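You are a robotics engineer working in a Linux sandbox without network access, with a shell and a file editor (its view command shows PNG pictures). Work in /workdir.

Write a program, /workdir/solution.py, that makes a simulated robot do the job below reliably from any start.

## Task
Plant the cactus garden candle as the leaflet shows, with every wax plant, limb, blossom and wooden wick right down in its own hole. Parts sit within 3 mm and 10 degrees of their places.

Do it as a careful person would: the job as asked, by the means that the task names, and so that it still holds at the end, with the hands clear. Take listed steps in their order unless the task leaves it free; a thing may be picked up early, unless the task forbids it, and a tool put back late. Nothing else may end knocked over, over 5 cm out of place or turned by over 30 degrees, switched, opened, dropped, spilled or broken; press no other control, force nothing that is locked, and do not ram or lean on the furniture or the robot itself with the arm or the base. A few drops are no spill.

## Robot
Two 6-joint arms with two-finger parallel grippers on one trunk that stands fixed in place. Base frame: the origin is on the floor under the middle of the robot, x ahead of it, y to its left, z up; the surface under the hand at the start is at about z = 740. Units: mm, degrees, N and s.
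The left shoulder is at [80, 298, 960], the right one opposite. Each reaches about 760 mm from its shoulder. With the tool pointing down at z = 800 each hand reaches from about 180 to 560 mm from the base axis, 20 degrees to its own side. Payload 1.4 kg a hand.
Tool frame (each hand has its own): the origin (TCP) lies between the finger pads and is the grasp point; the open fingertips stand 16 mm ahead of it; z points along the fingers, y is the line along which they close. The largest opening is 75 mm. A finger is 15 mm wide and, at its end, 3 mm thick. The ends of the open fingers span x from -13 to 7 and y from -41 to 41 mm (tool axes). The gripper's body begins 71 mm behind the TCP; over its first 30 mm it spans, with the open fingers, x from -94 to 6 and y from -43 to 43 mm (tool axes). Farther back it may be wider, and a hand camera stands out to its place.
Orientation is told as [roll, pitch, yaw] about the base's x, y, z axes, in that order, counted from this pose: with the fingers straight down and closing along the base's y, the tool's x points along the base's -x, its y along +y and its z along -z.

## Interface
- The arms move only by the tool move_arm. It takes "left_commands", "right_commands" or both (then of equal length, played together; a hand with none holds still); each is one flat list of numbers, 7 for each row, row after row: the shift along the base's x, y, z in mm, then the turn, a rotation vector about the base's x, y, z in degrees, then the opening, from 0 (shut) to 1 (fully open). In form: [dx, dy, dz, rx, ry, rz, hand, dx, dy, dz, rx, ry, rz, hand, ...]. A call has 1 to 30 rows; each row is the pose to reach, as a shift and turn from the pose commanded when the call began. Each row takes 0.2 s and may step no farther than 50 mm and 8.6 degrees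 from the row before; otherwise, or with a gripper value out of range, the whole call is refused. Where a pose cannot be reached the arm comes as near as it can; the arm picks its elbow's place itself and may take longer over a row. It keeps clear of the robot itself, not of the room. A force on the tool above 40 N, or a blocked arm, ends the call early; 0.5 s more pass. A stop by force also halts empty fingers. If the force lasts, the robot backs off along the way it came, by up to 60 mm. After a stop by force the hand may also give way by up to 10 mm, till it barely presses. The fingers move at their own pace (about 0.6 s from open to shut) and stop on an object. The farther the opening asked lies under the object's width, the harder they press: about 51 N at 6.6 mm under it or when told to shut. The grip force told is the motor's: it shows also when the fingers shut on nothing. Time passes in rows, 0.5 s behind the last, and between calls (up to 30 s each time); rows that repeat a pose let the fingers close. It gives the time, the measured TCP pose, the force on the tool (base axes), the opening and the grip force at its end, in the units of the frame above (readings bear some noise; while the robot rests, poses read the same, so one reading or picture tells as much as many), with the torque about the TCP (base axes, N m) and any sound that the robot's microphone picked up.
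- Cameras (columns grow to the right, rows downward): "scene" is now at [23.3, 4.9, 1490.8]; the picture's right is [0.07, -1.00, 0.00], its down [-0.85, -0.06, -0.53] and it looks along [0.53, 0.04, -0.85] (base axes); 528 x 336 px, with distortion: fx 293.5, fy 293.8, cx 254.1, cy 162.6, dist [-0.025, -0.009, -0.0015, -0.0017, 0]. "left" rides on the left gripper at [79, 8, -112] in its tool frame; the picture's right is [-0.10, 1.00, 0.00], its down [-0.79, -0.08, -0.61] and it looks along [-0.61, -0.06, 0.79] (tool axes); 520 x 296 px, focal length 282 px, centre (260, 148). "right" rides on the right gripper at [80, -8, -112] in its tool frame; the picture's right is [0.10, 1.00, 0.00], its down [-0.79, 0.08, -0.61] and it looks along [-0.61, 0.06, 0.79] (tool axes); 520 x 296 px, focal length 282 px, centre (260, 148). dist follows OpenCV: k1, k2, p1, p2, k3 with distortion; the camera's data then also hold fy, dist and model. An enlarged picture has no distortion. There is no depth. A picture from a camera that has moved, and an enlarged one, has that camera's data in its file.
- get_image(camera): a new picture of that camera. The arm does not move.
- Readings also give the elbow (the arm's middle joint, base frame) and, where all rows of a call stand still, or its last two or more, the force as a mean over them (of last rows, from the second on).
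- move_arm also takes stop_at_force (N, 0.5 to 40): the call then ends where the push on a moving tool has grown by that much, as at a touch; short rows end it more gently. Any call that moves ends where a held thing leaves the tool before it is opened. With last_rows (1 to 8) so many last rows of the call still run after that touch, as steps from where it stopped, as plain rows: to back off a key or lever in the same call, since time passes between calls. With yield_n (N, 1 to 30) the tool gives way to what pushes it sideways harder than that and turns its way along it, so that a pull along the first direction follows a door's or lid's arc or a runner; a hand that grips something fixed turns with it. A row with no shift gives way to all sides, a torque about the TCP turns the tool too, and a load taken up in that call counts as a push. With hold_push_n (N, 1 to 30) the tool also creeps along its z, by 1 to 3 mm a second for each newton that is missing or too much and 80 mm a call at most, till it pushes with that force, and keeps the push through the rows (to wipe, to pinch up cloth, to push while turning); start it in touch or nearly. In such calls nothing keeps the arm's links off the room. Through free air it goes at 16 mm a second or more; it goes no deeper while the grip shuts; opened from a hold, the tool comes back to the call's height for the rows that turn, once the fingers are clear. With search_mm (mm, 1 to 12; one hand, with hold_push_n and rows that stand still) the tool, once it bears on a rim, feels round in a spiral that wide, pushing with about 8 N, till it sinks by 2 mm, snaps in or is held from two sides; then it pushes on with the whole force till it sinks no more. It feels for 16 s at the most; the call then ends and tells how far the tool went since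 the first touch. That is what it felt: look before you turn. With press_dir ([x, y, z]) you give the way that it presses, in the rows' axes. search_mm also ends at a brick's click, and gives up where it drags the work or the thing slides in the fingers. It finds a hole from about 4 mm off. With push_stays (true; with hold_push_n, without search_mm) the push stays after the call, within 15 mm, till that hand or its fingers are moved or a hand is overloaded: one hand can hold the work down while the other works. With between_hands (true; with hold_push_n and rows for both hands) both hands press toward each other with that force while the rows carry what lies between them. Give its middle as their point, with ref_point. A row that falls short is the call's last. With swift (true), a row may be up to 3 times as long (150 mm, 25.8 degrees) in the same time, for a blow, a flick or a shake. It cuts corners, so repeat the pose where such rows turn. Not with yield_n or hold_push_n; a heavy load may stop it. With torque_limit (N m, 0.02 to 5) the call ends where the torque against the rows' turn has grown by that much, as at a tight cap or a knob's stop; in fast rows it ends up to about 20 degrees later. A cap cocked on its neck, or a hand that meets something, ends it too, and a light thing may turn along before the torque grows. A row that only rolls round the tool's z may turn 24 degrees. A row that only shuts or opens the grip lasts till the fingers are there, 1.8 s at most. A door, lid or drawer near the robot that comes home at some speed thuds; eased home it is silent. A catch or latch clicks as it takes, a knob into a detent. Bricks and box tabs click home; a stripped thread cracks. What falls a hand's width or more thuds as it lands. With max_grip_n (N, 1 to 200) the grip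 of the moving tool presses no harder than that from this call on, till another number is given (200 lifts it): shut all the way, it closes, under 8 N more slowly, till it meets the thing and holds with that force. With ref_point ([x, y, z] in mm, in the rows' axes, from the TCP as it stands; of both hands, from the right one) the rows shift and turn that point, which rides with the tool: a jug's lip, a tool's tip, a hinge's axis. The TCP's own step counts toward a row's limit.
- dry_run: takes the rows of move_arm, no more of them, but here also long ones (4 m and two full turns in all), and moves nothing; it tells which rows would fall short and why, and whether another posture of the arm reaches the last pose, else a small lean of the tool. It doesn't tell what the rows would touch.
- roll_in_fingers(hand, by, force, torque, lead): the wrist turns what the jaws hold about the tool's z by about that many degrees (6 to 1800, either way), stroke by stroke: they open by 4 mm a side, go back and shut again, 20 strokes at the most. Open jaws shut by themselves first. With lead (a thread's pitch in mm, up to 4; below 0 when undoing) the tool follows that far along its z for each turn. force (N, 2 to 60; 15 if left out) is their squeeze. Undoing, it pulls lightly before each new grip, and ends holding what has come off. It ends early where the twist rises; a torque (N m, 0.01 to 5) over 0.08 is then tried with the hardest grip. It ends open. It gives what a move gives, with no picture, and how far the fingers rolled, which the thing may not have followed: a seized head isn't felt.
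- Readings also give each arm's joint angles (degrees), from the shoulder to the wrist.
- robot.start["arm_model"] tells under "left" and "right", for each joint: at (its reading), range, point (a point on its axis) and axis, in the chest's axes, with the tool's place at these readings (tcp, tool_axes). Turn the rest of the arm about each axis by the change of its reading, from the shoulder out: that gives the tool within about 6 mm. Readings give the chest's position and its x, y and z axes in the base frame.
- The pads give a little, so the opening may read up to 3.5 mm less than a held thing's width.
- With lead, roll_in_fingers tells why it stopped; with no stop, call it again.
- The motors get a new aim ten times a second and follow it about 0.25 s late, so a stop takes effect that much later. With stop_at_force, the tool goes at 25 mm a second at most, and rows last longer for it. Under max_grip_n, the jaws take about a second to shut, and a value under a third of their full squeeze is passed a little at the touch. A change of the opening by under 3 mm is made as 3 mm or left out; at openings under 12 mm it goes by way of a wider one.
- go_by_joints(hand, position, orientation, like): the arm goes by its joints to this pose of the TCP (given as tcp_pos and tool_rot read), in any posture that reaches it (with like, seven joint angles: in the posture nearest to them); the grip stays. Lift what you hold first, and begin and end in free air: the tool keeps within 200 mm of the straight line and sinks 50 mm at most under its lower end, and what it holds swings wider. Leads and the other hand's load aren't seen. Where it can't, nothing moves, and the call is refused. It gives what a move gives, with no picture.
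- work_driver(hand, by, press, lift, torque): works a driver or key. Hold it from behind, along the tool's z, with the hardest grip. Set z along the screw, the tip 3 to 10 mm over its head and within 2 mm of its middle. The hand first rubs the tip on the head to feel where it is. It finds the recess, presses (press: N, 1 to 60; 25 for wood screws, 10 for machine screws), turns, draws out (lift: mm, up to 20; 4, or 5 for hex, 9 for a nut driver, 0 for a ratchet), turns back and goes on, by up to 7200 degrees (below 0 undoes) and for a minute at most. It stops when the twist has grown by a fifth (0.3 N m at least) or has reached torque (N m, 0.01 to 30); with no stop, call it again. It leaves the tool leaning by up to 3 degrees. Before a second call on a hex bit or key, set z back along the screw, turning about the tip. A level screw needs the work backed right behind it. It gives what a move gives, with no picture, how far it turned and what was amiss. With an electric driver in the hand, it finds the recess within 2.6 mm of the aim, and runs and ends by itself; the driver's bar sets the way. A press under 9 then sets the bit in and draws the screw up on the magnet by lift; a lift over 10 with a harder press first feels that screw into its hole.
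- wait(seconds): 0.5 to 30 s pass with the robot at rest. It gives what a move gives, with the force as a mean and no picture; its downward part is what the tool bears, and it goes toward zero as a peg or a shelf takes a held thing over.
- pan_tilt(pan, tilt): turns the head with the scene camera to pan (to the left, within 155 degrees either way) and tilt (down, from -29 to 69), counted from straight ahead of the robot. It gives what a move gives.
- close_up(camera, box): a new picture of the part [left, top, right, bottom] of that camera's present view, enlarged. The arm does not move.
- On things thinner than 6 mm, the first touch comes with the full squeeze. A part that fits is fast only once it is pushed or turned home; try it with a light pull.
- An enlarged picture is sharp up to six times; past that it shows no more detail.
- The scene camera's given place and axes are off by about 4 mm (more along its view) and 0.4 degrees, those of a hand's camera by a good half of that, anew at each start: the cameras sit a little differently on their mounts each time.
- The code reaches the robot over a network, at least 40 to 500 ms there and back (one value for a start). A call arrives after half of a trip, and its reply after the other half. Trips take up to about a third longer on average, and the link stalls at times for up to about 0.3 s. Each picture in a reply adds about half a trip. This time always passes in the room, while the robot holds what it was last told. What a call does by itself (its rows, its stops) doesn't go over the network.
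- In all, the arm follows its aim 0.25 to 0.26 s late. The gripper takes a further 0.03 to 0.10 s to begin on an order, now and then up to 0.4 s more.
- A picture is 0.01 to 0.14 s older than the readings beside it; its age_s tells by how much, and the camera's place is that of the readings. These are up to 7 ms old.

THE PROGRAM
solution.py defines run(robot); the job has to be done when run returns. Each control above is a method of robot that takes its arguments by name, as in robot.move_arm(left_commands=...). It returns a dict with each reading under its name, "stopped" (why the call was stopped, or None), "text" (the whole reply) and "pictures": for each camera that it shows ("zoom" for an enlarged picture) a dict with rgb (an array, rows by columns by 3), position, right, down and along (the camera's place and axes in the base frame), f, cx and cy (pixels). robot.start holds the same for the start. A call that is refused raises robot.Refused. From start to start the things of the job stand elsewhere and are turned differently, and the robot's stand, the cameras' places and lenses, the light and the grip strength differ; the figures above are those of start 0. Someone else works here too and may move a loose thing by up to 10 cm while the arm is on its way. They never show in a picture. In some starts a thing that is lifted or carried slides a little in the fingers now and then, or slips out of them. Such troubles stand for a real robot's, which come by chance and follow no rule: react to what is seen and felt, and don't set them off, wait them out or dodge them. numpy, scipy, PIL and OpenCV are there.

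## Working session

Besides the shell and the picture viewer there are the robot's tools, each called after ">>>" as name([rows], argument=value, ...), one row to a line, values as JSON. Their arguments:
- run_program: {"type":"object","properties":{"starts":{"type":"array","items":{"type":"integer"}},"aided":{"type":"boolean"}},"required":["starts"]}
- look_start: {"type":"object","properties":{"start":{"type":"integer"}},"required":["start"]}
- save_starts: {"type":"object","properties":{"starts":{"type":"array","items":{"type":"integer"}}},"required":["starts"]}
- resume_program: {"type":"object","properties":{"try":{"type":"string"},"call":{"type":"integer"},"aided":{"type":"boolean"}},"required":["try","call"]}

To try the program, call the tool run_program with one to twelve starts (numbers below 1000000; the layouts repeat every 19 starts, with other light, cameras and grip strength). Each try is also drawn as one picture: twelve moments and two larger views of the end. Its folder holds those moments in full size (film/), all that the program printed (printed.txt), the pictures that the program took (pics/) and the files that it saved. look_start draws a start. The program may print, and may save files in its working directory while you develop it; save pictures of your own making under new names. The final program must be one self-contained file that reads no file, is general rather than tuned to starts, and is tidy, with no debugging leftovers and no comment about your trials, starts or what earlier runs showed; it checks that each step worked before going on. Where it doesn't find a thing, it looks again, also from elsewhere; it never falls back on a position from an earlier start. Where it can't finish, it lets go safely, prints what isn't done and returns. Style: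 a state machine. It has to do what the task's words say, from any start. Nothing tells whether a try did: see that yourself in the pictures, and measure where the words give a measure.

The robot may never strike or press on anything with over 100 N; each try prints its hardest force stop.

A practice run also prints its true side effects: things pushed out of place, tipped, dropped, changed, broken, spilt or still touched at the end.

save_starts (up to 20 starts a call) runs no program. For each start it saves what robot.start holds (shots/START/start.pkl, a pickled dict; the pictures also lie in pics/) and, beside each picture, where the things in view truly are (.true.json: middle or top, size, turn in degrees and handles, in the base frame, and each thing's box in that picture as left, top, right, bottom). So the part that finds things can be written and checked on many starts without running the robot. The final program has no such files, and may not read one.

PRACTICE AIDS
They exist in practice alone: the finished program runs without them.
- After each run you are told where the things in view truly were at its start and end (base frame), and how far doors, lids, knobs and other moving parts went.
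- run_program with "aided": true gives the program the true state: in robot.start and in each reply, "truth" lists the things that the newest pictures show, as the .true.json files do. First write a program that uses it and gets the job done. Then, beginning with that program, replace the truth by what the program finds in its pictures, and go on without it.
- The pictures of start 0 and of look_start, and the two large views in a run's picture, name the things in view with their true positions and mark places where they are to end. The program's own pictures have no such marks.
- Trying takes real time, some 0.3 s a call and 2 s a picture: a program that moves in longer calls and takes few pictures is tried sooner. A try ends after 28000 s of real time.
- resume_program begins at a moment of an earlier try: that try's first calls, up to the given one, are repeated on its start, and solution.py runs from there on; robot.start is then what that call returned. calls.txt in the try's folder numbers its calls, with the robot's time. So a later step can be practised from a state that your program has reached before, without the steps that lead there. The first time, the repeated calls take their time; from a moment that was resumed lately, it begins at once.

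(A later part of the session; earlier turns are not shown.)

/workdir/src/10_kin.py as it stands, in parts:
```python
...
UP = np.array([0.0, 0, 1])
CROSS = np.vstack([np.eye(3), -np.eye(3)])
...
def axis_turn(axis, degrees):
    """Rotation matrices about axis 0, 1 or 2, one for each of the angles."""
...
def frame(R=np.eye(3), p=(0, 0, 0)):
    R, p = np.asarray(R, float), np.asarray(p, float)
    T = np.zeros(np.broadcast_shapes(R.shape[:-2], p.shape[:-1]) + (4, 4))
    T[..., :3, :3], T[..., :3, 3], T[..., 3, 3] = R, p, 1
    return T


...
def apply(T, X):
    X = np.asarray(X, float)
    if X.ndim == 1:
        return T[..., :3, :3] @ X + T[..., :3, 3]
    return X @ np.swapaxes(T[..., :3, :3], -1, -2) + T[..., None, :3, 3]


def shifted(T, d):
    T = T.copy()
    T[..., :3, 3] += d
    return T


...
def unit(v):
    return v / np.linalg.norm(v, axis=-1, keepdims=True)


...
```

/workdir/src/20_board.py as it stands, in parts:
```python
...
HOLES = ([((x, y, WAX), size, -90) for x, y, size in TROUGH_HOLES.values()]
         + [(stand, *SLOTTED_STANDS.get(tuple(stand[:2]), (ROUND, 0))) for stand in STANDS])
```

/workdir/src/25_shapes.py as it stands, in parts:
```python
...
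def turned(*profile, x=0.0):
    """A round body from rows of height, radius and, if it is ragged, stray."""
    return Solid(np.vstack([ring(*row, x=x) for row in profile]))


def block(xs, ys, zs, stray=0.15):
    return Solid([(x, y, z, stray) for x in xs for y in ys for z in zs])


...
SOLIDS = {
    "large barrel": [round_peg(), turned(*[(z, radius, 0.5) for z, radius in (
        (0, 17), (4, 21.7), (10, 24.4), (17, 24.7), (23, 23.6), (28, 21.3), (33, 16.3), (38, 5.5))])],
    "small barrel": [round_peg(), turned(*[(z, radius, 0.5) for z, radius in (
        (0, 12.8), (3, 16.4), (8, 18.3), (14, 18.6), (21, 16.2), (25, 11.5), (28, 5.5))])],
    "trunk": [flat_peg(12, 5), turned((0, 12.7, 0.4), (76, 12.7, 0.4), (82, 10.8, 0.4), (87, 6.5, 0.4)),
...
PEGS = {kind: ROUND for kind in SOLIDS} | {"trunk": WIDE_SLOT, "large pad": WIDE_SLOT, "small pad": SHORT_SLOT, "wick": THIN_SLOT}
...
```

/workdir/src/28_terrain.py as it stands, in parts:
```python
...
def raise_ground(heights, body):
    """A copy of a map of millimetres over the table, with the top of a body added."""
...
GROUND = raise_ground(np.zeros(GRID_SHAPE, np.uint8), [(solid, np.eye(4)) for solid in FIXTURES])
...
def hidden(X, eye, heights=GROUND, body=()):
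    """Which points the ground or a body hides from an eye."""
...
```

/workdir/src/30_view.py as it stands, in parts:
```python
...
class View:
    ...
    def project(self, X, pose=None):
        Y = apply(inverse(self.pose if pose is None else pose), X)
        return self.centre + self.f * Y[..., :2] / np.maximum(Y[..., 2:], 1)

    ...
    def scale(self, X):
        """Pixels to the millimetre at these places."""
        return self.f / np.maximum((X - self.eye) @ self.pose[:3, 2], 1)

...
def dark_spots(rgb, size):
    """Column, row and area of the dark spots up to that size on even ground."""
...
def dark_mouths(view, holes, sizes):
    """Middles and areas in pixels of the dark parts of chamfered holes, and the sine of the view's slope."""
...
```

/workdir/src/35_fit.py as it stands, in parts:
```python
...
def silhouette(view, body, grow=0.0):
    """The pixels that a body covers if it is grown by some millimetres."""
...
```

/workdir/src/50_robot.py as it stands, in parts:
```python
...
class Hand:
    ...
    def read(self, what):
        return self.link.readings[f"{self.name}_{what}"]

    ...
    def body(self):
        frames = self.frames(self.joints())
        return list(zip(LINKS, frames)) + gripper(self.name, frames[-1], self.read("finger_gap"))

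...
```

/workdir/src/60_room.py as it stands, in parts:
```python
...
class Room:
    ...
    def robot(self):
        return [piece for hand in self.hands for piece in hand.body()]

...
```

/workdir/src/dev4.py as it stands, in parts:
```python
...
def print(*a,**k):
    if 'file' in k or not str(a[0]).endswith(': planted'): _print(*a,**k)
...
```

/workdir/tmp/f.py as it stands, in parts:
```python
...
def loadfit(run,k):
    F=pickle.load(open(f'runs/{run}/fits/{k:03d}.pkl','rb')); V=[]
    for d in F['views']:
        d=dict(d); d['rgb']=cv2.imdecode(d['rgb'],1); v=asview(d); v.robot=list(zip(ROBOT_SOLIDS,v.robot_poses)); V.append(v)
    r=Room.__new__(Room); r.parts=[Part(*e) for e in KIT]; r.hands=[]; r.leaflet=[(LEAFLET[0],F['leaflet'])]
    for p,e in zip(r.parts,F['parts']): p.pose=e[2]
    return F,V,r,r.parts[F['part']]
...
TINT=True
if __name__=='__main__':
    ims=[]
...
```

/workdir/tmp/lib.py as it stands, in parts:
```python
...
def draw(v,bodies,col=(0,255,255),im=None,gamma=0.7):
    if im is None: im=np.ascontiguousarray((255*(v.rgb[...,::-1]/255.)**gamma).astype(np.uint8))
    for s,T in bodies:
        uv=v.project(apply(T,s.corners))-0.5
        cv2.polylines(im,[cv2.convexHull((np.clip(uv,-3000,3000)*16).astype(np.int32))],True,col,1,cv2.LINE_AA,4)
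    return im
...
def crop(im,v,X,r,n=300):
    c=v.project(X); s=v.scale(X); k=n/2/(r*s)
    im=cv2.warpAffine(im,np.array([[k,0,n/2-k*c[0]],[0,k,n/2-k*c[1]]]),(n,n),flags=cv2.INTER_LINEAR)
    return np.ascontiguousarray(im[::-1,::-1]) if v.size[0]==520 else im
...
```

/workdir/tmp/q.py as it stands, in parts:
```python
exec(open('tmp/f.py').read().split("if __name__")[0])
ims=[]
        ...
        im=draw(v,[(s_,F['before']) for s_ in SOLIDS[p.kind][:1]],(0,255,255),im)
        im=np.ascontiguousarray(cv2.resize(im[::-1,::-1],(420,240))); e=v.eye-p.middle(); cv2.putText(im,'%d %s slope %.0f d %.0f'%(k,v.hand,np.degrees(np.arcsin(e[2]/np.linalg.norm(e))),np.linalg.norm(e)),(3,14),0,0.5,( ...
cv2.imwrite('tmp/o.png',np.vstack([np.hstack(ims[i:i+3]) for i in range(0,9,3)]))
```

View /workdir/tmp/o.png

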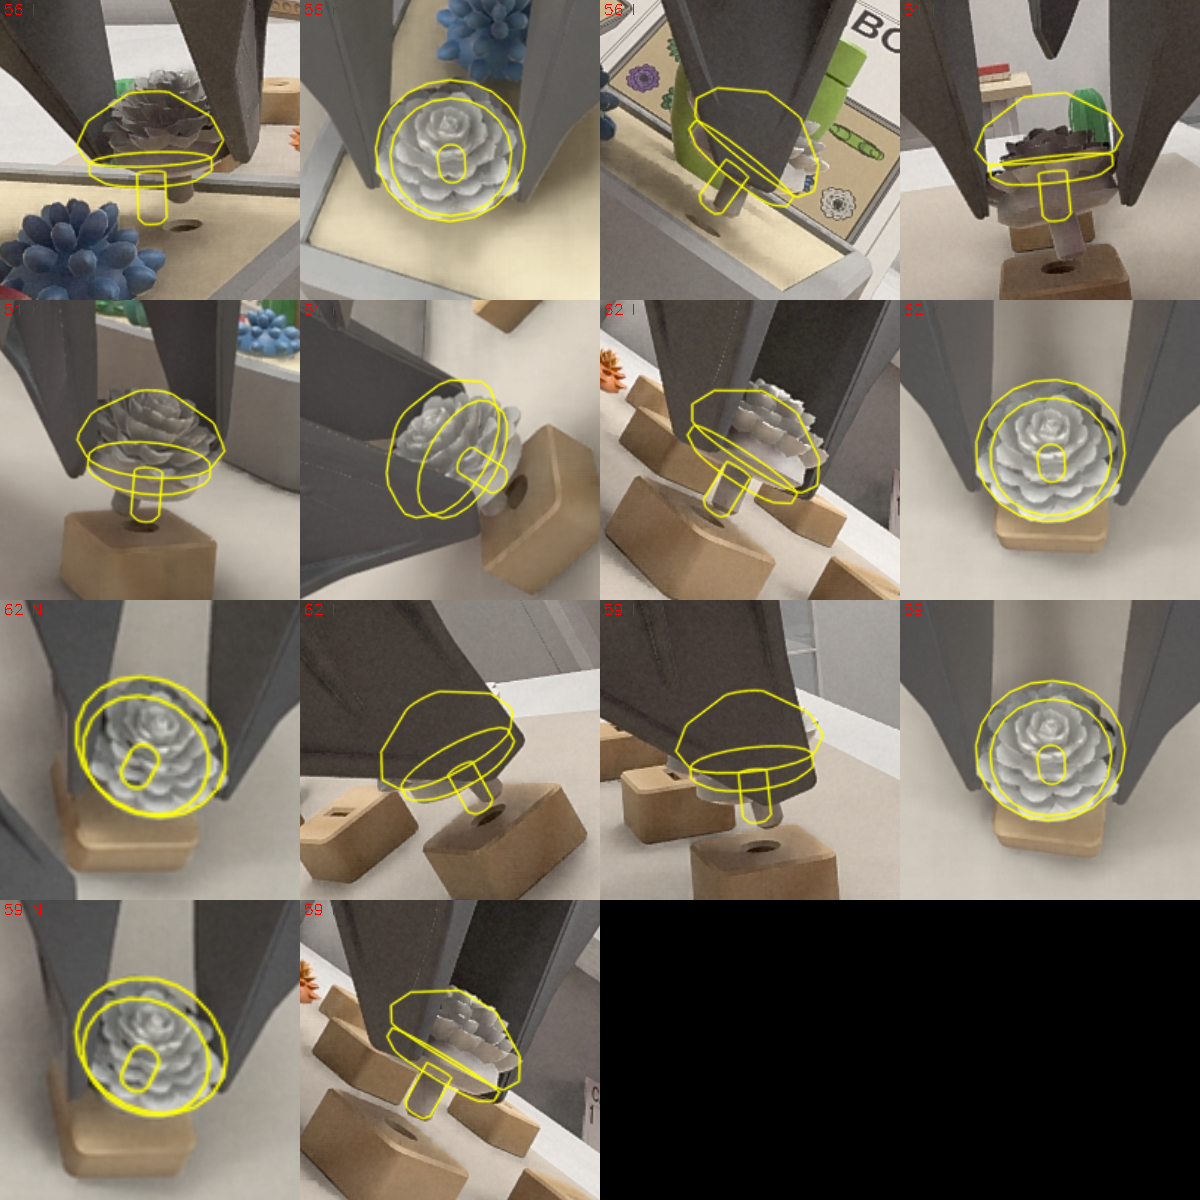

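```bash
cd /workdir && export OMP_NUM_THREADS=1 && cat > tmp/peg.py <<'EOF'
exec(open('tmp/f.py').read().split("if __name__")[0])
def edge_field(image, scale):
    grey = np.log(cv2.GaussianBlur(image.astype(np.float32), (0, 0), max(0.15 * scale, 0.7)) + 12)
    doubled = np.atleast_3d((cv2.Sobel(grey, -1, 1, 0) + 1j * cv2.Sobel(grey, -1, 0, 1)) ** 2).mean(2) * (scale / 8) ** 2
    doubled /= np.abs(doubled) + 0.1 ** 2
    return np.dstack([doubled.real, doubled.imag]).astype(np.float32)
def find_peg(view, kind, pose, reach=6):
    peg, *rest = [(solid, pose) for solid in SOLIDS[kind]]
    tip = apply(pose, [0, 0, -7]); scale = view.scale(tip)
    model = edge_field(50 + 50 * silhouette(view, [peg]), scale) * ~silhouette(view, rest, 0.5)[..., None]
    rows, cols = np.nonzero(np.abs(model).sum(2) > 0.2)
    if len(rows)<10: return None
    pad = int(reach * scale)
    model = model[rows.min():rows.max() + 1, cols.min():cols.max() + 1]
    field = np.pad(edge_field(view.rgb, scale), ((pad, pad), (pad, pad), (0, 0)))[rows.min():rows.max() + 1 + 2 * pad, cols.min():cols.max() + 1 + 2 * pad]
    scores = cv2.matchTemplate(field, model, cv2.TM_CCORR) / (model ** 2).sum()
    offs = (np.mgrid[:2*pad+1,:2*pad+1]-pad)/scale
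    scores -= 0.003*(offs**2).sum(0)
    _, best, _, at = cv2.minMaxLoc(scores)
    far = np.hypot(offs[1]-(at[0]-pad)/scale, offs[0]-(at[1]-pad)/scale)
    across = view.project(apply(pose,[0,0,1]))-view.project(pose[:3,3]); across=unit(across[::-1]*[1,-1])
    side = np.abs((offs[1]-(at[0]-pad)/scale)*across[0]+(offs[0]-(at[1]-pad)/scale)*across[1])
    return (np.array(at) - pad) / scale, best, scores[side>1.5].max(), len(rows)/scale**2, across
if __name__=='__main__':
    ims=[]
    for run in sys.argv[1:2]:
      for k in map(int,sys.argv[2:]):
        F,V,r,p=loadfit(run,k)
        for v in V:
            pose=F['before']; s=np.degrees(np.arcsin(unit(v.eye-pose[:3,3])@pose[:3,2]))
            if s>40 or not v.hand: continue
            res=find_peg(v,p.kind,pose)
            if res is None: continue
            print(k,p,v.hand,'slope %.0f'%s,res[0],'%.2f %.2f area %.1f'%res[1:4])
            im=draw(v,[(SOLIDS[p.kind][0],pose)],(255,0,0)); X=apply(pose,[0,0,-4])
            im=draw(v,[(SOLIDS[p.kind][0],shifted(pose,v.pose[:3,:2]@res[0]))],(0,255,255),im)
            im=crop(im,v,X,16,200); cv2.putText(im,'%d %.2f %.2f'%(k,res[1],res[2]),(3,14),0,0.5,(0,0,255),1); ims.append(im)
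    c=min(len(ims),6); ims+=[np.zeros_like(ims[0])]*(-len(ims)%c)
    cv2.imwrite('tmp/o.png',np.vstack([np.hstack(ims[i:i+c]) for i in range(0,len(ims),c)]))
EOF
grep -c refit runs/029_start9/trace.txt; grep -B3 "^insert" runs/029_start9/trace.txt | grep -o "refit#[0-9]* [a-z]* [a-z]*" | tr '\n' ' '; python tmp/peg.py 029_start9 51 56 59 62 12 17 22 25 27 30
```

```text
70
refit#2 brown wick refit#7 brown wick refit#12 teal small refit#17 purple leafy refit#22 green plump refit#27 green plump refit#30 green plump refit#35 red rose refit#38 red rose refit#43 blue plump refit#51 white pale refit#56 white pale refit#59 white pale refit#62 white pale refit#65 white pale refit#68 white pale 51 white pale rosette left slope 13 [-0.31  0.31] 0.42 0.30 area 22.5
51 white pale rosette right slope 14 [ 3.42 -1.24] 0.17 0.12 area 22.4
51 white pale rosette right slope 26 [-5.4  -0.95] 0.50 0.39 area 15.9
56 white pale rosette left slope 14 [-2.18  1.24] 0.27 0.15 area 22.2
56 white pale rosette left slope 6 [-1.24  0.62] 0.40 0.16 area 27.4
59 white pale rosette left slope 14 [-1.57  0.31] 0.56 0.30 area 22.3
59 white pale rosette left slope 6 [ 0.31 -1.25] 0.71 0.34 area 28.3
62 white pale rosette left slope 6 [0.   1.25] 0.62 0.30 area 27.9
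62 white pale rosette left slope 16 [-1.27 -1.27] 0.36 0.29 area 22.4
12 teal small barrel left slope 34 [ 0.69 -3.79] 1.09 0.86 area 2.5
12 teal small barrel right slope 12 [ 1.01 -0.67] 0.61 0.23 area 24.2
12 teal small barrel right slope 12 [ 1.37 -2.4 ] 0.56 0.27 area 24.5
17 purple leafy rosette left slope 16 [-0.95 -0.95] 0.74 0.26 area 22.2
17 purple leafy rosette right slope 31 [ 0.   -2.93] 0.76 0.47 area 12.4
17 purple leafy rosette left slope 12 [ 0.   -1.58] 0.73 0.18 area 23.6
22 green plump rosette left slope 16 [-0.31  0.  ] 0.60 0.33 area 21.8
22 green plump rosette right slope 38 [-1.29 -0.32] 0.93 0.77 area 3.8
22 green plump rosette left slope 2 [ 0.9 -0.6] 0.70 0.25 area 27.5
25 green plump rosette left slope 1 [-0.31 -0.62] 0.77 0.41 area 27.9
25 green plump rosette right slope 38 [ 0.96 -2.56] 1.08 0.77 area 3.3
25 green plump rosette left slope 8 [ 0.   -2.79] 0.72 0.28 area 26.1
27 green plump rosette left slope 9 [-0.31  0.62] 0.67 0.24 area 25.5
27 green plump rosette right slope 38 [ 0.32 -0.64] 1.07 0.92 area 3.4
27 green plump rosette left slope 2 [ 0.31 -0.92] 0.67 0.41 area 27.3
30 green plump rosette left slope 15 [ 1.24 -2.49] 0.51 0.25 area 22.3
30 green plump rosette right slope 37 [ 0.63 -2.54] 0.99 0.83 area 3.9
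30 green plump rosette left slope 19 [ 0.31 -0.31] 0.61 0.26 area 18.6
```

View /workdir/tmp/o.png

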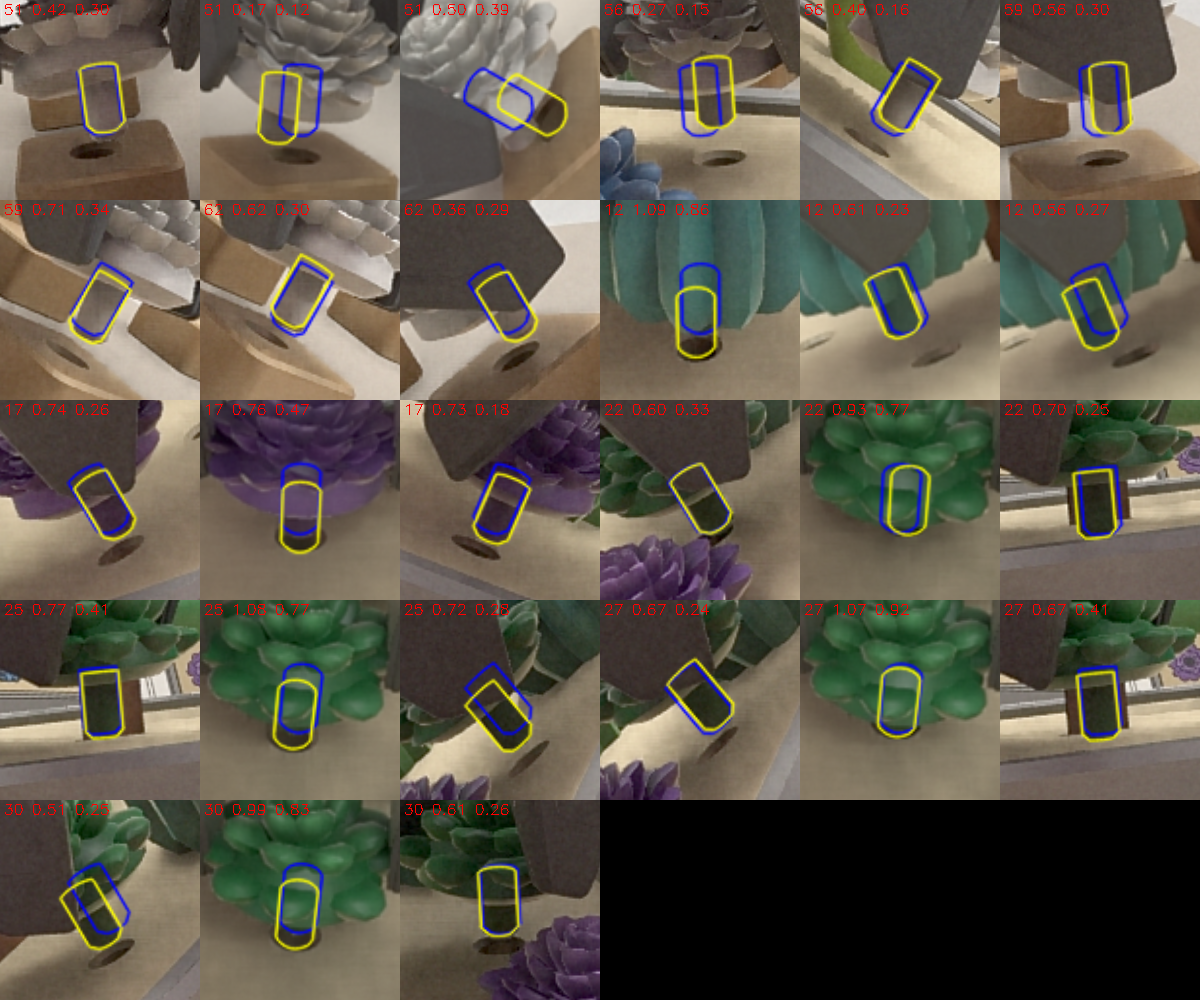

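```bash
cd /workdir && export OMP_NUM_THREADS=1 && cat > tmp/anc.py <<'EOF'
exec(open('tmp/f.py').read().split("if __name__")[0])
def find_hole(view, hole, size):
    (X,), (area,), (sine,) = dark_mouths(view, hole[None], np.array([size]))
    scale = view.scale(X)
    spots = dark_spots(view.rgb, int(7 * scale) | 1)
    misses = (spots[:, :2] - view.project(X)) / scale
    near=np.linalg.norm(misses,axis=1)<8
    return np.degrees(np.arcsin(sine)), [(m.round(1), round(a/area,2), round(a/scale**2,1)) for m,a in zip(misses[near],spots[near,2])]
for run in ('027_start9','027_start8','029_start9'):
    tr=open(f'runs/{run}/trace.txt').read().split('\n'); tgt=None
    for l in tr:
        if l.startswith('line_up'): tgt=np.array([float(x) for x in l.split('[')[1].strip(']').split()])
        elif not l.startswith(' '): tgt=None
        elif 'refit#' in l and tgt is not None:
            k=int(l.split('#')[1].split()[0]); F,V,r,p=loadfit(run,k)
            for v in V:
                h=hidden(tgt[None]+UP+3*CROSS*[1,1,0],v.eye,raise_ground(GROUND,[b for o in r.parts if o is not p and o.pose is not None for b in o.body()]),v.robot[3:13]+v.robot[16:]+[(s,F['after']) for s in SOLIDS[p.kind]]).mean()
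                s,res=find_hole(v,tgt,PEGS[p.kind]); print(run[:3],k,p.colour,str(v.hand)[0],'slack %.1f slope %.0f hid %.1f'%(v.slack,s,h),*res)
EOF
python tmp/anc.py 2>&1 | sed 's/array//g; s/np.float64//g' | awk '$10<0.5' | cut -c1-150
```

```text
027 15 lime N slack 1.0 slope 54 hid 0.0
027 20 lime N slack 1.0 slope 54 hid 0.2
027 22 lime N slack 1.0 slope 54 hid 0.3
```

```bash
cd /workdir && export OMP_NUM_THREADS=1 && python tmp/anc.py 2>&1 | sed 's/array//g; s/np.float64//g' | awk '$10<0.9 || NF>10' | cut -c1-130
```

```text
027 10 green N slack 1.0 slope 54 hid 1.0 (([-4.8,  0.8]), (0.15), (7.2))
027 15 lime l slack 0.4 slope 23 hid 1.0 (([-0.6,  0.2]), (1.04), (22.4))
027 15 lime N slack 1.0 slope 54 hid 0.0
027 15 lime l slack 0.5 slope 23 hid 1.0 (([0.1, 0.7]), (1.34), (29.0))
027 17 lime N slack 1.0 slope 54 hid 0.8
027 17 lime l slack 2.0 slope 9 hid 1.0 (([-4.4,  2.3]), (4.37), (10.9))
027 20 lime N slack 1.0 slope 54 hid 0.2
027 22 lime l slack 0.4 slope 15 hid 1.0 (([-4.4,  5.6]), (0.95), (9.4)) (([0.8, 3.9]), (1.09), (10.8)) (([4.6, 3.1]), (0.11), (1.
027 22 lime N slack 1.0 slope 54 hid 0.3
027 30 brown r slack 0.4 slope 32 hid 1.0 (([-7.3,  2.3]), (0.47), (7.0))
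027 18 lime N slack 1.0 slope 51 hid 0.8
027 27 brown l slack 0.4 slope 21 hid 1.0 (([-0.4,  0. ]), (0.77), (8.6))
027 27 brown r slack 0.4 slope 32 hid 1.0 (([-0.1,  0.1]), (0.98), (14.2))
027 27 brown N slack 1.0 slope 53 hid 0.7
027 27 brown l slack 0.4 slope 21 hid 1.0 (([-0.4,  0.1]), (0.69), (7.7))
029 7 brown l slack 0.4 slope 22 hid 1.0 (([ 0. , -0.5]), (1.16), (13.7))
029 7 brown N slack 1.0 slope 56 hid 0.8
029 7 brown l slack 0.4 slope 22 hid 1.0 (([ 0.2, -0.4]), (1.08), (12.8))
029 17 purple r slack 2.0 slope 35 hid 1.0 (([1. , 2.1]), (2.48), (34.2))
029 35 red l slack 0.4 slope 17 hid 1.0 (([-0.2, -0.1]), (1.79), (9.9))
029 35 red r slack 0.4 slope 47 hid 1.0 (([ 0. , -0.7]), (0.79), (14.6))
029 43 blue r slack 0.4 slope 50 hid 1.0 (([ 0.5, -0.1]), (0.53), (10.2))
029 51 white l slack 2.0 slope 18 hid 1.0 (([ 2.4, -1.8]), (0.79), (4.4)) (([2. , 1.3]), (2.72), (15.2))
029 51 white r slack 2.0 slope 17 hid 1.0 (([1. , 1.5]), (2.99), (16.3))
029 59 white l slack 2.0 slope 9 hid 1.0 (([ 1.7, -3.7]), (4.01), (8.1))
029 62 white l slack 2.0 slope 10 hid 1.0 (([ 1.4, -2.5]), (3.71), (7.7))
029 62 white l slack 2.0 slope 18 hid 1.0 (([ 1.4, -1.4]), (4.86), (28.0)) (([-5.6, -0.6]), (0.53), (3.0))
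029 68 white l slack 2.0 slope 9 hid 1.0 (([ 0.9, -4.4]), (3.11), (5.9))
```

```bash
cd /workdir && export OMP_NUM_THREADS=1 && cat > tmp/anc.py <<'EOF'
exec(open('tmp/f.py').read().split("if __name__")[0])
def slopes(image, blur):
    image = cv2.GaussianBlur(image.astype(np.float32), (0, 0), blur)
    return (cv2.Sobel(image, -1, 1, 0) + 1j * cv2.Sobel(image, -1, 0, 1)) / 8

def slide(view, piece, covered, dark, reach=6.0):
    """The shift in the picture, in mm, that lays the bare outline of a solid best on edges, and how well it does."""
    scale = view.scale(piece[1][:3, 3])
    blur = max(0.2 * scale, 0.8)
    normals = slopes(silhouette(view, [piece]), blur)
    rim = np.abs(normals) > 0.33 / blur
    rows, cols = np.nonzero(rim & ~covered)
    if len(rows) < 0.5 * rim.sum() * dark or len(rows)<5: return np.zeros(2), 0, 0
    pad = int(reach * scale)
    field = np.pad(slopes(np.log(view.rgb + 12.0), blur) * scale, ((pad, pad), (pad, pad), (0, 0)))
    if dark:
        field, normals = field.mean(2), -normals
    else:
        field, normals = (field ** 2).mean(2), normals ** 2
    field = field / (np.abs(field) + (0.06 if dark else 0.01))
    scores = np.mean([(field[r:r + 2 * pad + 1, c:c + 2 * pad + 1] * np.conj(np.exp(1j*np.angle(normals[r, c])))).real for r, c in zip(rows, cols)], axis=0)
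    shifts = np.moveaxis(np.mgrid[-pad:pad + 1, -pad:pad + 1][::-1], 0, -1) / scale
    scores -= 0.003 * (shifts ** 2).sum(-1)
    best = np.unravel_index(scores.argmax(), scores.shape)
    return shifts[best], scores[best], scores[np.linalg.norm(shifts-shifts[best],axis=-1)>2].max()
def mouth(size, grow):
    (a, b) = np.array(size) / 2 + grow
    return turned((-0.3, a), (-0.1, a)) if a == b else block((-b, b), (-a, a), (-0.3, -0.1))
ims=[]
if __name__=='__main__':
  for run in ('027_start9','027_start8','029_start9'):
    tr=open(f'runs/{run}/trace.txt').read().split('\n'); tgt=None
    for l in tr:
        if l.startswith('line_up'): tgt=np.array([float(x) for x in l.split('[')[1].strip(']').split()])
        elif not l.startswith(' '): tgt=None
        elif 'refit#' in l and tgt is not None:
            k=int(l.split('#')[1].split()[0]); F,V,r,p=loadfit(run,k)
            seat=frame(axis_turn(2,next(y for a,s_,y in HOLES if np.linalg.norm(np.array(a)-tgt)<2)),tgt)
            for v in V:
                sine=unit(v.eye-tgt)[2]
                if sine<0.15 or not v.hand: continue
                fingers=v.robot[3:9]+v.robot[16:22]
                h=hidden(tgt[None]+UP+3*CROSS*[1,1,0],v.eye,raise_ground(GROUND,[b for o in r.parts if o is not p and o.pose is not None for b in o.body()]),fingers+[(s,F['after']) for s in SOLIDS[p.kind]]).mean()
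                if h>0.6: continue
                piece=(mouth(PEGS[p.kind],np.interp(sine,[0.35,0.6],[0.8,0.2])),seat)
                s,sc,sec=slide(v,piece,np.zeros(v.size[::-1],bool),True)
                print(run[:3],k,p.colour,str(v.hand)[0],'slack %.1f slope %.0f hid %.1f'%(v.slack,np.degrees(np.arcsin(sine)),h),s.round(1),'%.2f %.2f'%(sc,sec))
                if v.slack>1 or np.linalg.norm(s)>0.9 or sc<0.5:
                    im=draw(v,[piece],(255,0,0)); im=draw(v,[(piece[0],shifted(seat,v.pose[:3,:2]@s))],(0,255,255),im)
                    im=crop(im,v,tgt,12,150); cv2.putText(im,'%d %.2f %.2f'%(k,sc,sec),(3,14),0,0.5,(0,0,255),1); ims.append(im)
  c=min(len(ims),8); ims+=[np.zeros_like(ims[0])]*(-len(ims)%c)
  cv2.imwrite('tmp/o.png',np.vstack([np.hstack(ims[i:i+c]) for i in range(0,len(ims),c)]))
EOF
python tmp/anc.py | cut -c5- | paste - - 
```

```text
2 green r slack 0.4 slope 20 hid 0.0 [0. 0.] 0.00 0.00	2 green r slack 0.4 slope 15 hid 0.3 [0. 0.] 0.00 0.00
15 lime l slack 0.4 slope 23 hid 0.0 [0. 0.] 0.00 0.00	15 lime r slack 2.0 slope 55 hid 0.0 [0. 0.] 0.00 0.00
15 lime l slack 0.5 slope 23 hid 0.0 [0. 0.] 0.00 0.00	17 lime l slack 0.4 slope 21 hid 0.0 [0. 0.] 0.00 0.00
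17 lime l slack 2.0 slope 9 hid 0.0 [0. 0.] 0.00 0.00	20 lime l slack 0.4 slope 25 hid 0.0 [0. 0.] 0.00 0.00
20 lime r slack 2.0 slope 57 hid 0.2 [0. 0.] 0.00 0.00	20 lime l slack 2.0 slope 10 hid 0.0 [0. 0.] 0.00 0.00
22 lime l slack 0.4 slope 27 hid 0.0 [0. 0.] 0.00 0.00	22 lime r slack 2.0 slope 57 hid 0.0 [0. 0.] 0.00 0.00
22 lime l slack 0.4 slope 15 hid 0.0 [0. 0.] 0.00 0.00	27 brown l slack 0.4 slope 18 hid 0.2 [0. 0.] 0.00 0.00
27 brown l slack 0.4 slope 18 hid 0.2 [0. 0.] 0.00 0.00	4 green l slack 2.0 slope 22 hid 0.3 [0. 0.] 0.00 0.00
7 green l slack 0.4 slope 21 hid 0.2 [0. 0.] 0.00 0.00	18 lime l slack 0.4 slope 19 hid 0.0 [0. 0.] 0.00 0.00
25 brown l slack 0.4 slope 21 hid 0.0 [0. 0.] 0.00 0.00	25 brown r slack 0.4 slope 32 hid 0.0 [0. 0.] 0.00 0.00
25 brown l slack 0.4 slope 21 hid 0.0 [0. 0.] 0.00 0.00	27 brown l slack 0.4 slope 21 hid 0.0 [0. 0.] 0.00 0.00
27 brown r slack 0.4 slope 32 hid 0.0 [0. 0.] 0.00 0.00	27 brown l slack 0.4 slope 21 hid 0.0 [0. 0.] 0.00 0.00
29 brown l slack 0.4 slope 21 hid 0.3 [0. 0.] 0.00 0.00	29 brown l slack 0.4 slope 21 hid 0.3 [0. 0.] 0.00 0.00
2 brown l slack 0.4 slope 22 hid 0.2 [0. 0.] 0.00 0.00	2 brown l slack 0.4 slope 22 hid 0.2 [0. 0.] 0.00 0.00
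7 brown l slack 0.4 slope 22 hid 0.0 [0. 0.] 0.00 0.00	7 brown r slack 0.4 slope 32 hid 0.2 [0. 0.] 0.00 0.00
7 brown l slack 0.4 slope 22 hid 0.0 [0. 0.] 0.00 0.00	12 teal l slack 0.4 slope 39 hid 0.5 [0. 0.] 0.00 0.00
12 teal r slack 0.5 slope 14 hid 0.0 [0. 0.] 0.00 0.00	12 teal r slack 0.5 slope 14 hid 0.0 [0. 0.] 0.00 0.00
17 purple l slack 0.5 slope 18 hid 0.0 [0. 0.] 0.00 0.00	17 purple r slack 2.0 slope 35 hid 0.2 [0. 0.] 0.00 0.00
17 purple l slack 0.4 slope 15 hid 0.0 [0. 0.] 0.00 0.00	22 green l slack 0.5 slope 18 hid 0.3 [0. 0.] 0.00 0.00
25 green l slack 2.0 slope 11 hid 0.0 [0. 0.] 0.00 0.00	27 green l slack 2.0 slope 11 hid 0.0 [0. 0.] 0.00 0.00
30 green l slack 2.0 slope 17 hid 0.0 [0. 0.] 0.00 0.00	30 green l slack 2.0 slope 22 hid 0.0 [0. 0.] 0.00 0.00
35 red l slack 0.4 slope 17 hid 0.0 [0. 0.] 0.00 0.00	38 red l slack 2.0 slope 16 hid 0.0 [0. 0.] 0.00 0.00
43 blue l slack 0.4 slope 17 hid 0.0 [0. 0.] 0.00 0.00	51 white l slack 2.0 slope 18 hid 0.0 [0. 0.] 0.00 0.00
51 white r slack 2.0 slope 17 hid 0.0 [0. 0.] 0.00 0.00	51 white r slack 0.4 slope 30 hid 0.0 [0. 0.] 0.00 0.00
56 white l slack 2.0 slope 17 hid 0.0 [0. 0.] 0.00 0.00	56 white l slack 2.0 slope 10 hid 0.0 [0. 0.] 0.00 0.00
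59 white l slack 2.0 slope 17 hid 0.0 [0. 0.] 0.00 0.00	59 white l slack 2.0 slope 9 hid 0.0 [0. 0.] 0.00 0.00
62 white l slack 2.0 slope 10 hid 0.0 [0. 0.] 0.00 0.00	62 white l slack 2.0 slope 18 hid 0.0 [0. 0.] 0.00 0.00
65 white l slack 2.0 slope 17 hid 0.0 [0. 0.] 0.00 0.00	65 white l slack 2.0 slope 10 hid 0.0 [0. 0.] 0.00 0.00
68 white l slack 0.4 slope 17 hid 0.0 [0. 0.] 0.00 0.00	68 white l slack 2.0 slope 9 hid 0.0 [0. 0.] 0.00 0.00
```

View /workdir/tmp/o.png

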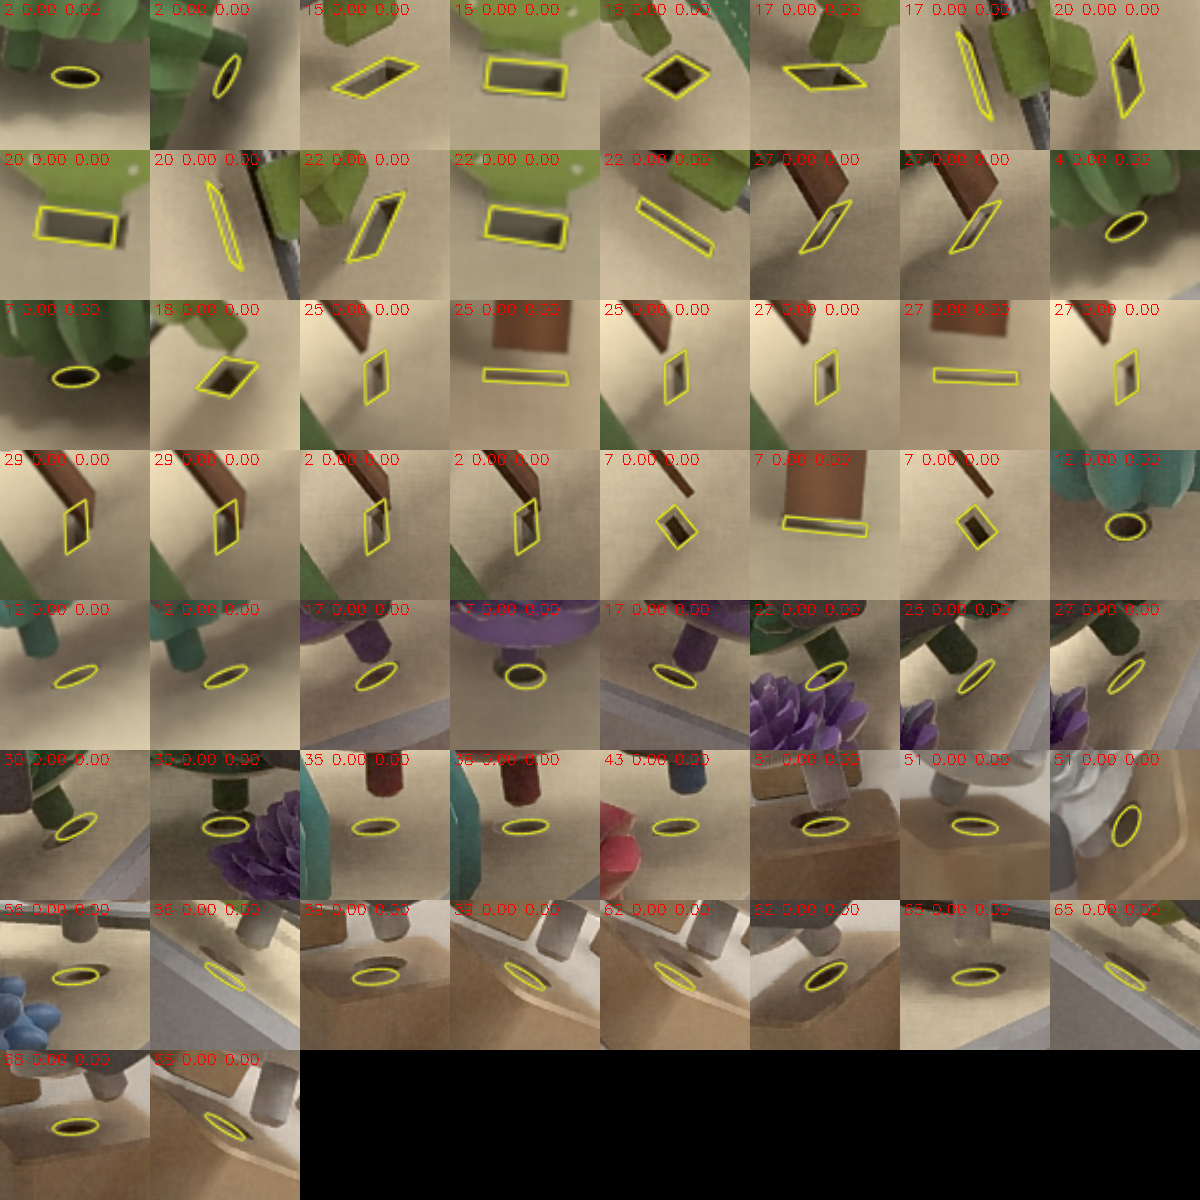

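```bash
cd /workdir && export OMP_NUM_THREADS=1 && sed -i 's/rim = np.abs(normals) > 0.33 \/ blur/rim = np.abs(normals) > 0.8 * np.abs(normals).max()/' tmp/anc.py && python tmp/anc.py | cut -c5- | sed 's/slack//;s/slope//;s/hid//' | paste - - -
```

```text
2 green r  0.4  20  0.0 [-0.7  0.3] 0.87 0.60	2 green r  0.4  15  0.3 [ 0.4 -0.8] 0.76 0.65	15 lime l  0.4  23  0.0 [-0.4  0. ] 0.62 0.44
15 lime r  2.0  55  0.0 [ 0.5 -0.5] 0.86 0.62	15 lime l  0.5  23  0.0 [0.  0.9] 0.89 0.55	17 lime l  0.4  21  0.0 [0. 0.] 0.78 0.55
17 lime l  2.0  9  0.0 [-0.4  1.7] 0.86 0.74	20 lime l  0.4  25  0.0 [0.  0.4] 0.75 0.45	20 lime r  2.0  57  0.2 [-1.5 -0.5] 0.79 0.52
20 lime l  2.0  10  0.0 [-6.   3.9] 0.71 0.67	22 lime l  0.4  27  0.0 [-0.8  0.4] 0.66 0.43	22 lime r  2.0  57  0.0 [ 0.  -0.5] 0.86 0.54
22 lime l  0.4  15  0.0 [ 0.  -1.2] 0.45 0.35	27 brown l  0.4  18  0.2 [ 0.6 -0.3] 0.61 0.41	27 brown l  0.4  18  0.2 [ 0.6 -0.3] 0.60 0.43
4 green l  2.0  22  0.3 [0.3 0.3] 0.85 0.62	7 green l  0.4  21  0.2 [1. 0.] 0.88 0.68	18 lime l  0.4  19  0.0 [0. 0.] 0.82 0.62
25 brown l  0.4  21  0.0 [0.3 0. ] 0.72 0.36	25 brown r  0.4  32  0.0 [-0.3  0.3] 0.73 0.57	25 brown l  0.4  21  0.0 [0.3 0.3] 0.60 0.43
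27 brown l  0.4  21  0.0 [0. 0.] 0.71 0.40	27 brown r  0.4  32  0.0 [-0.3  0. ] 0.54 0.42	27 brown l  0.4  21  0.0 [0. 0.] 0.53 0.40
29 brown l  0.4  21  0.3 [-0.3  0. ] 0.71 0.54	29 brown l  0.4  21  0.3 [-0.3  0. ] 0.70 0.57	2 brown l  0.4  22  0.2 [0.3 0. ] 0.61 0.53
2 brown l  0.4  22  0.2 [0.3 0. ] 0.67 0.53	7 brown l  0.4  22  0.0 [0.3 0. ] 0.75 0.43	7 brown r  0.4  32  0.2 [-0.3 -0.9] 0.51 0.39
7 brown l  0.4  22  0.0 [0.3 0. ] 0.84 0.40	12 teal l  0.4  39  0.5 [ 0.  -0.4] 0.91 0.57	12 teal r  0.5  14  0.0 [ 0.7 -0.7] 0.68 0.56
12 teal r  0.5  14  0.0 [ 0.7 -0.3] 0.85 0.58	17 purple l  0.5  18  0.0 [0. 0.] 0.89 0.69	17 purple r  2.0  35  0.2 [1.  0.7] 0.52 0.46
17 purple l  0.4  15  0.0 [0.3 0. ] 0.89 0.59	22 green l  0.5  18  0.3 [-1.9  1.6] 0.45 0.41	25 green l  2.0  11  0.0 [ 0.3 -0.9] 0.88 0.74
27 green l  2.0  11  0.0 [0.  1.2] 0.88 0.67	30 green l  2.0  17  0.0 [ 0.  -0.9] 0.60 0.57	30 green l  2.0  22  0.0 [-0.9  0.6] 0.61 0.42
35 red l  0.4  17  0.0 [ 0.3 -0.3] 0.82 0.58	38 red l  2.0  16  0.0 [0.3 0. ] 0.89 0.54	43 blue l  0.4  17  0.0 [0. 0.] 0.86 0.64
51 white l  2.0  18  0.0 [1.6 1.3] 0.87 0.59	51 white r  2.0  17  0.0 [0.9 1.2] 0.88 0.56	51 white r  0.4  30  0.0 [0.3 0. ] 0.81 0.58
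56 white l  2.0  17  0.0 [-1.9  0.6] 0.84 0.57	56 white l  2.0  10  0.0 [0.3 2.5] 0.82 0.56	59 white l  2.0  17  0.0 [-1.6  1.9] 0.84 0.59
59 white l  2.0  9  0.0 [-0.6  0.6] 0.86 0.67	62 white l  2.0  10  0.0 [-0.9  2.2] 0.83 0.67	62 white l  2.0  18  0.0 [0.3 0.3] 0.87 0.56
65 white l  2.0  17  0.0 [-1.3  0.9] 0.83 0.62	65 white l  2.0  10  0.0 [-0.6  1.6] 0.86 0.66	68 white l  0.4  17  0.0 [0.  0.3] 0.86 0.66
68 white l  2.0  9  0.0 [-1.3  0. ] 0.81 0.64		
```

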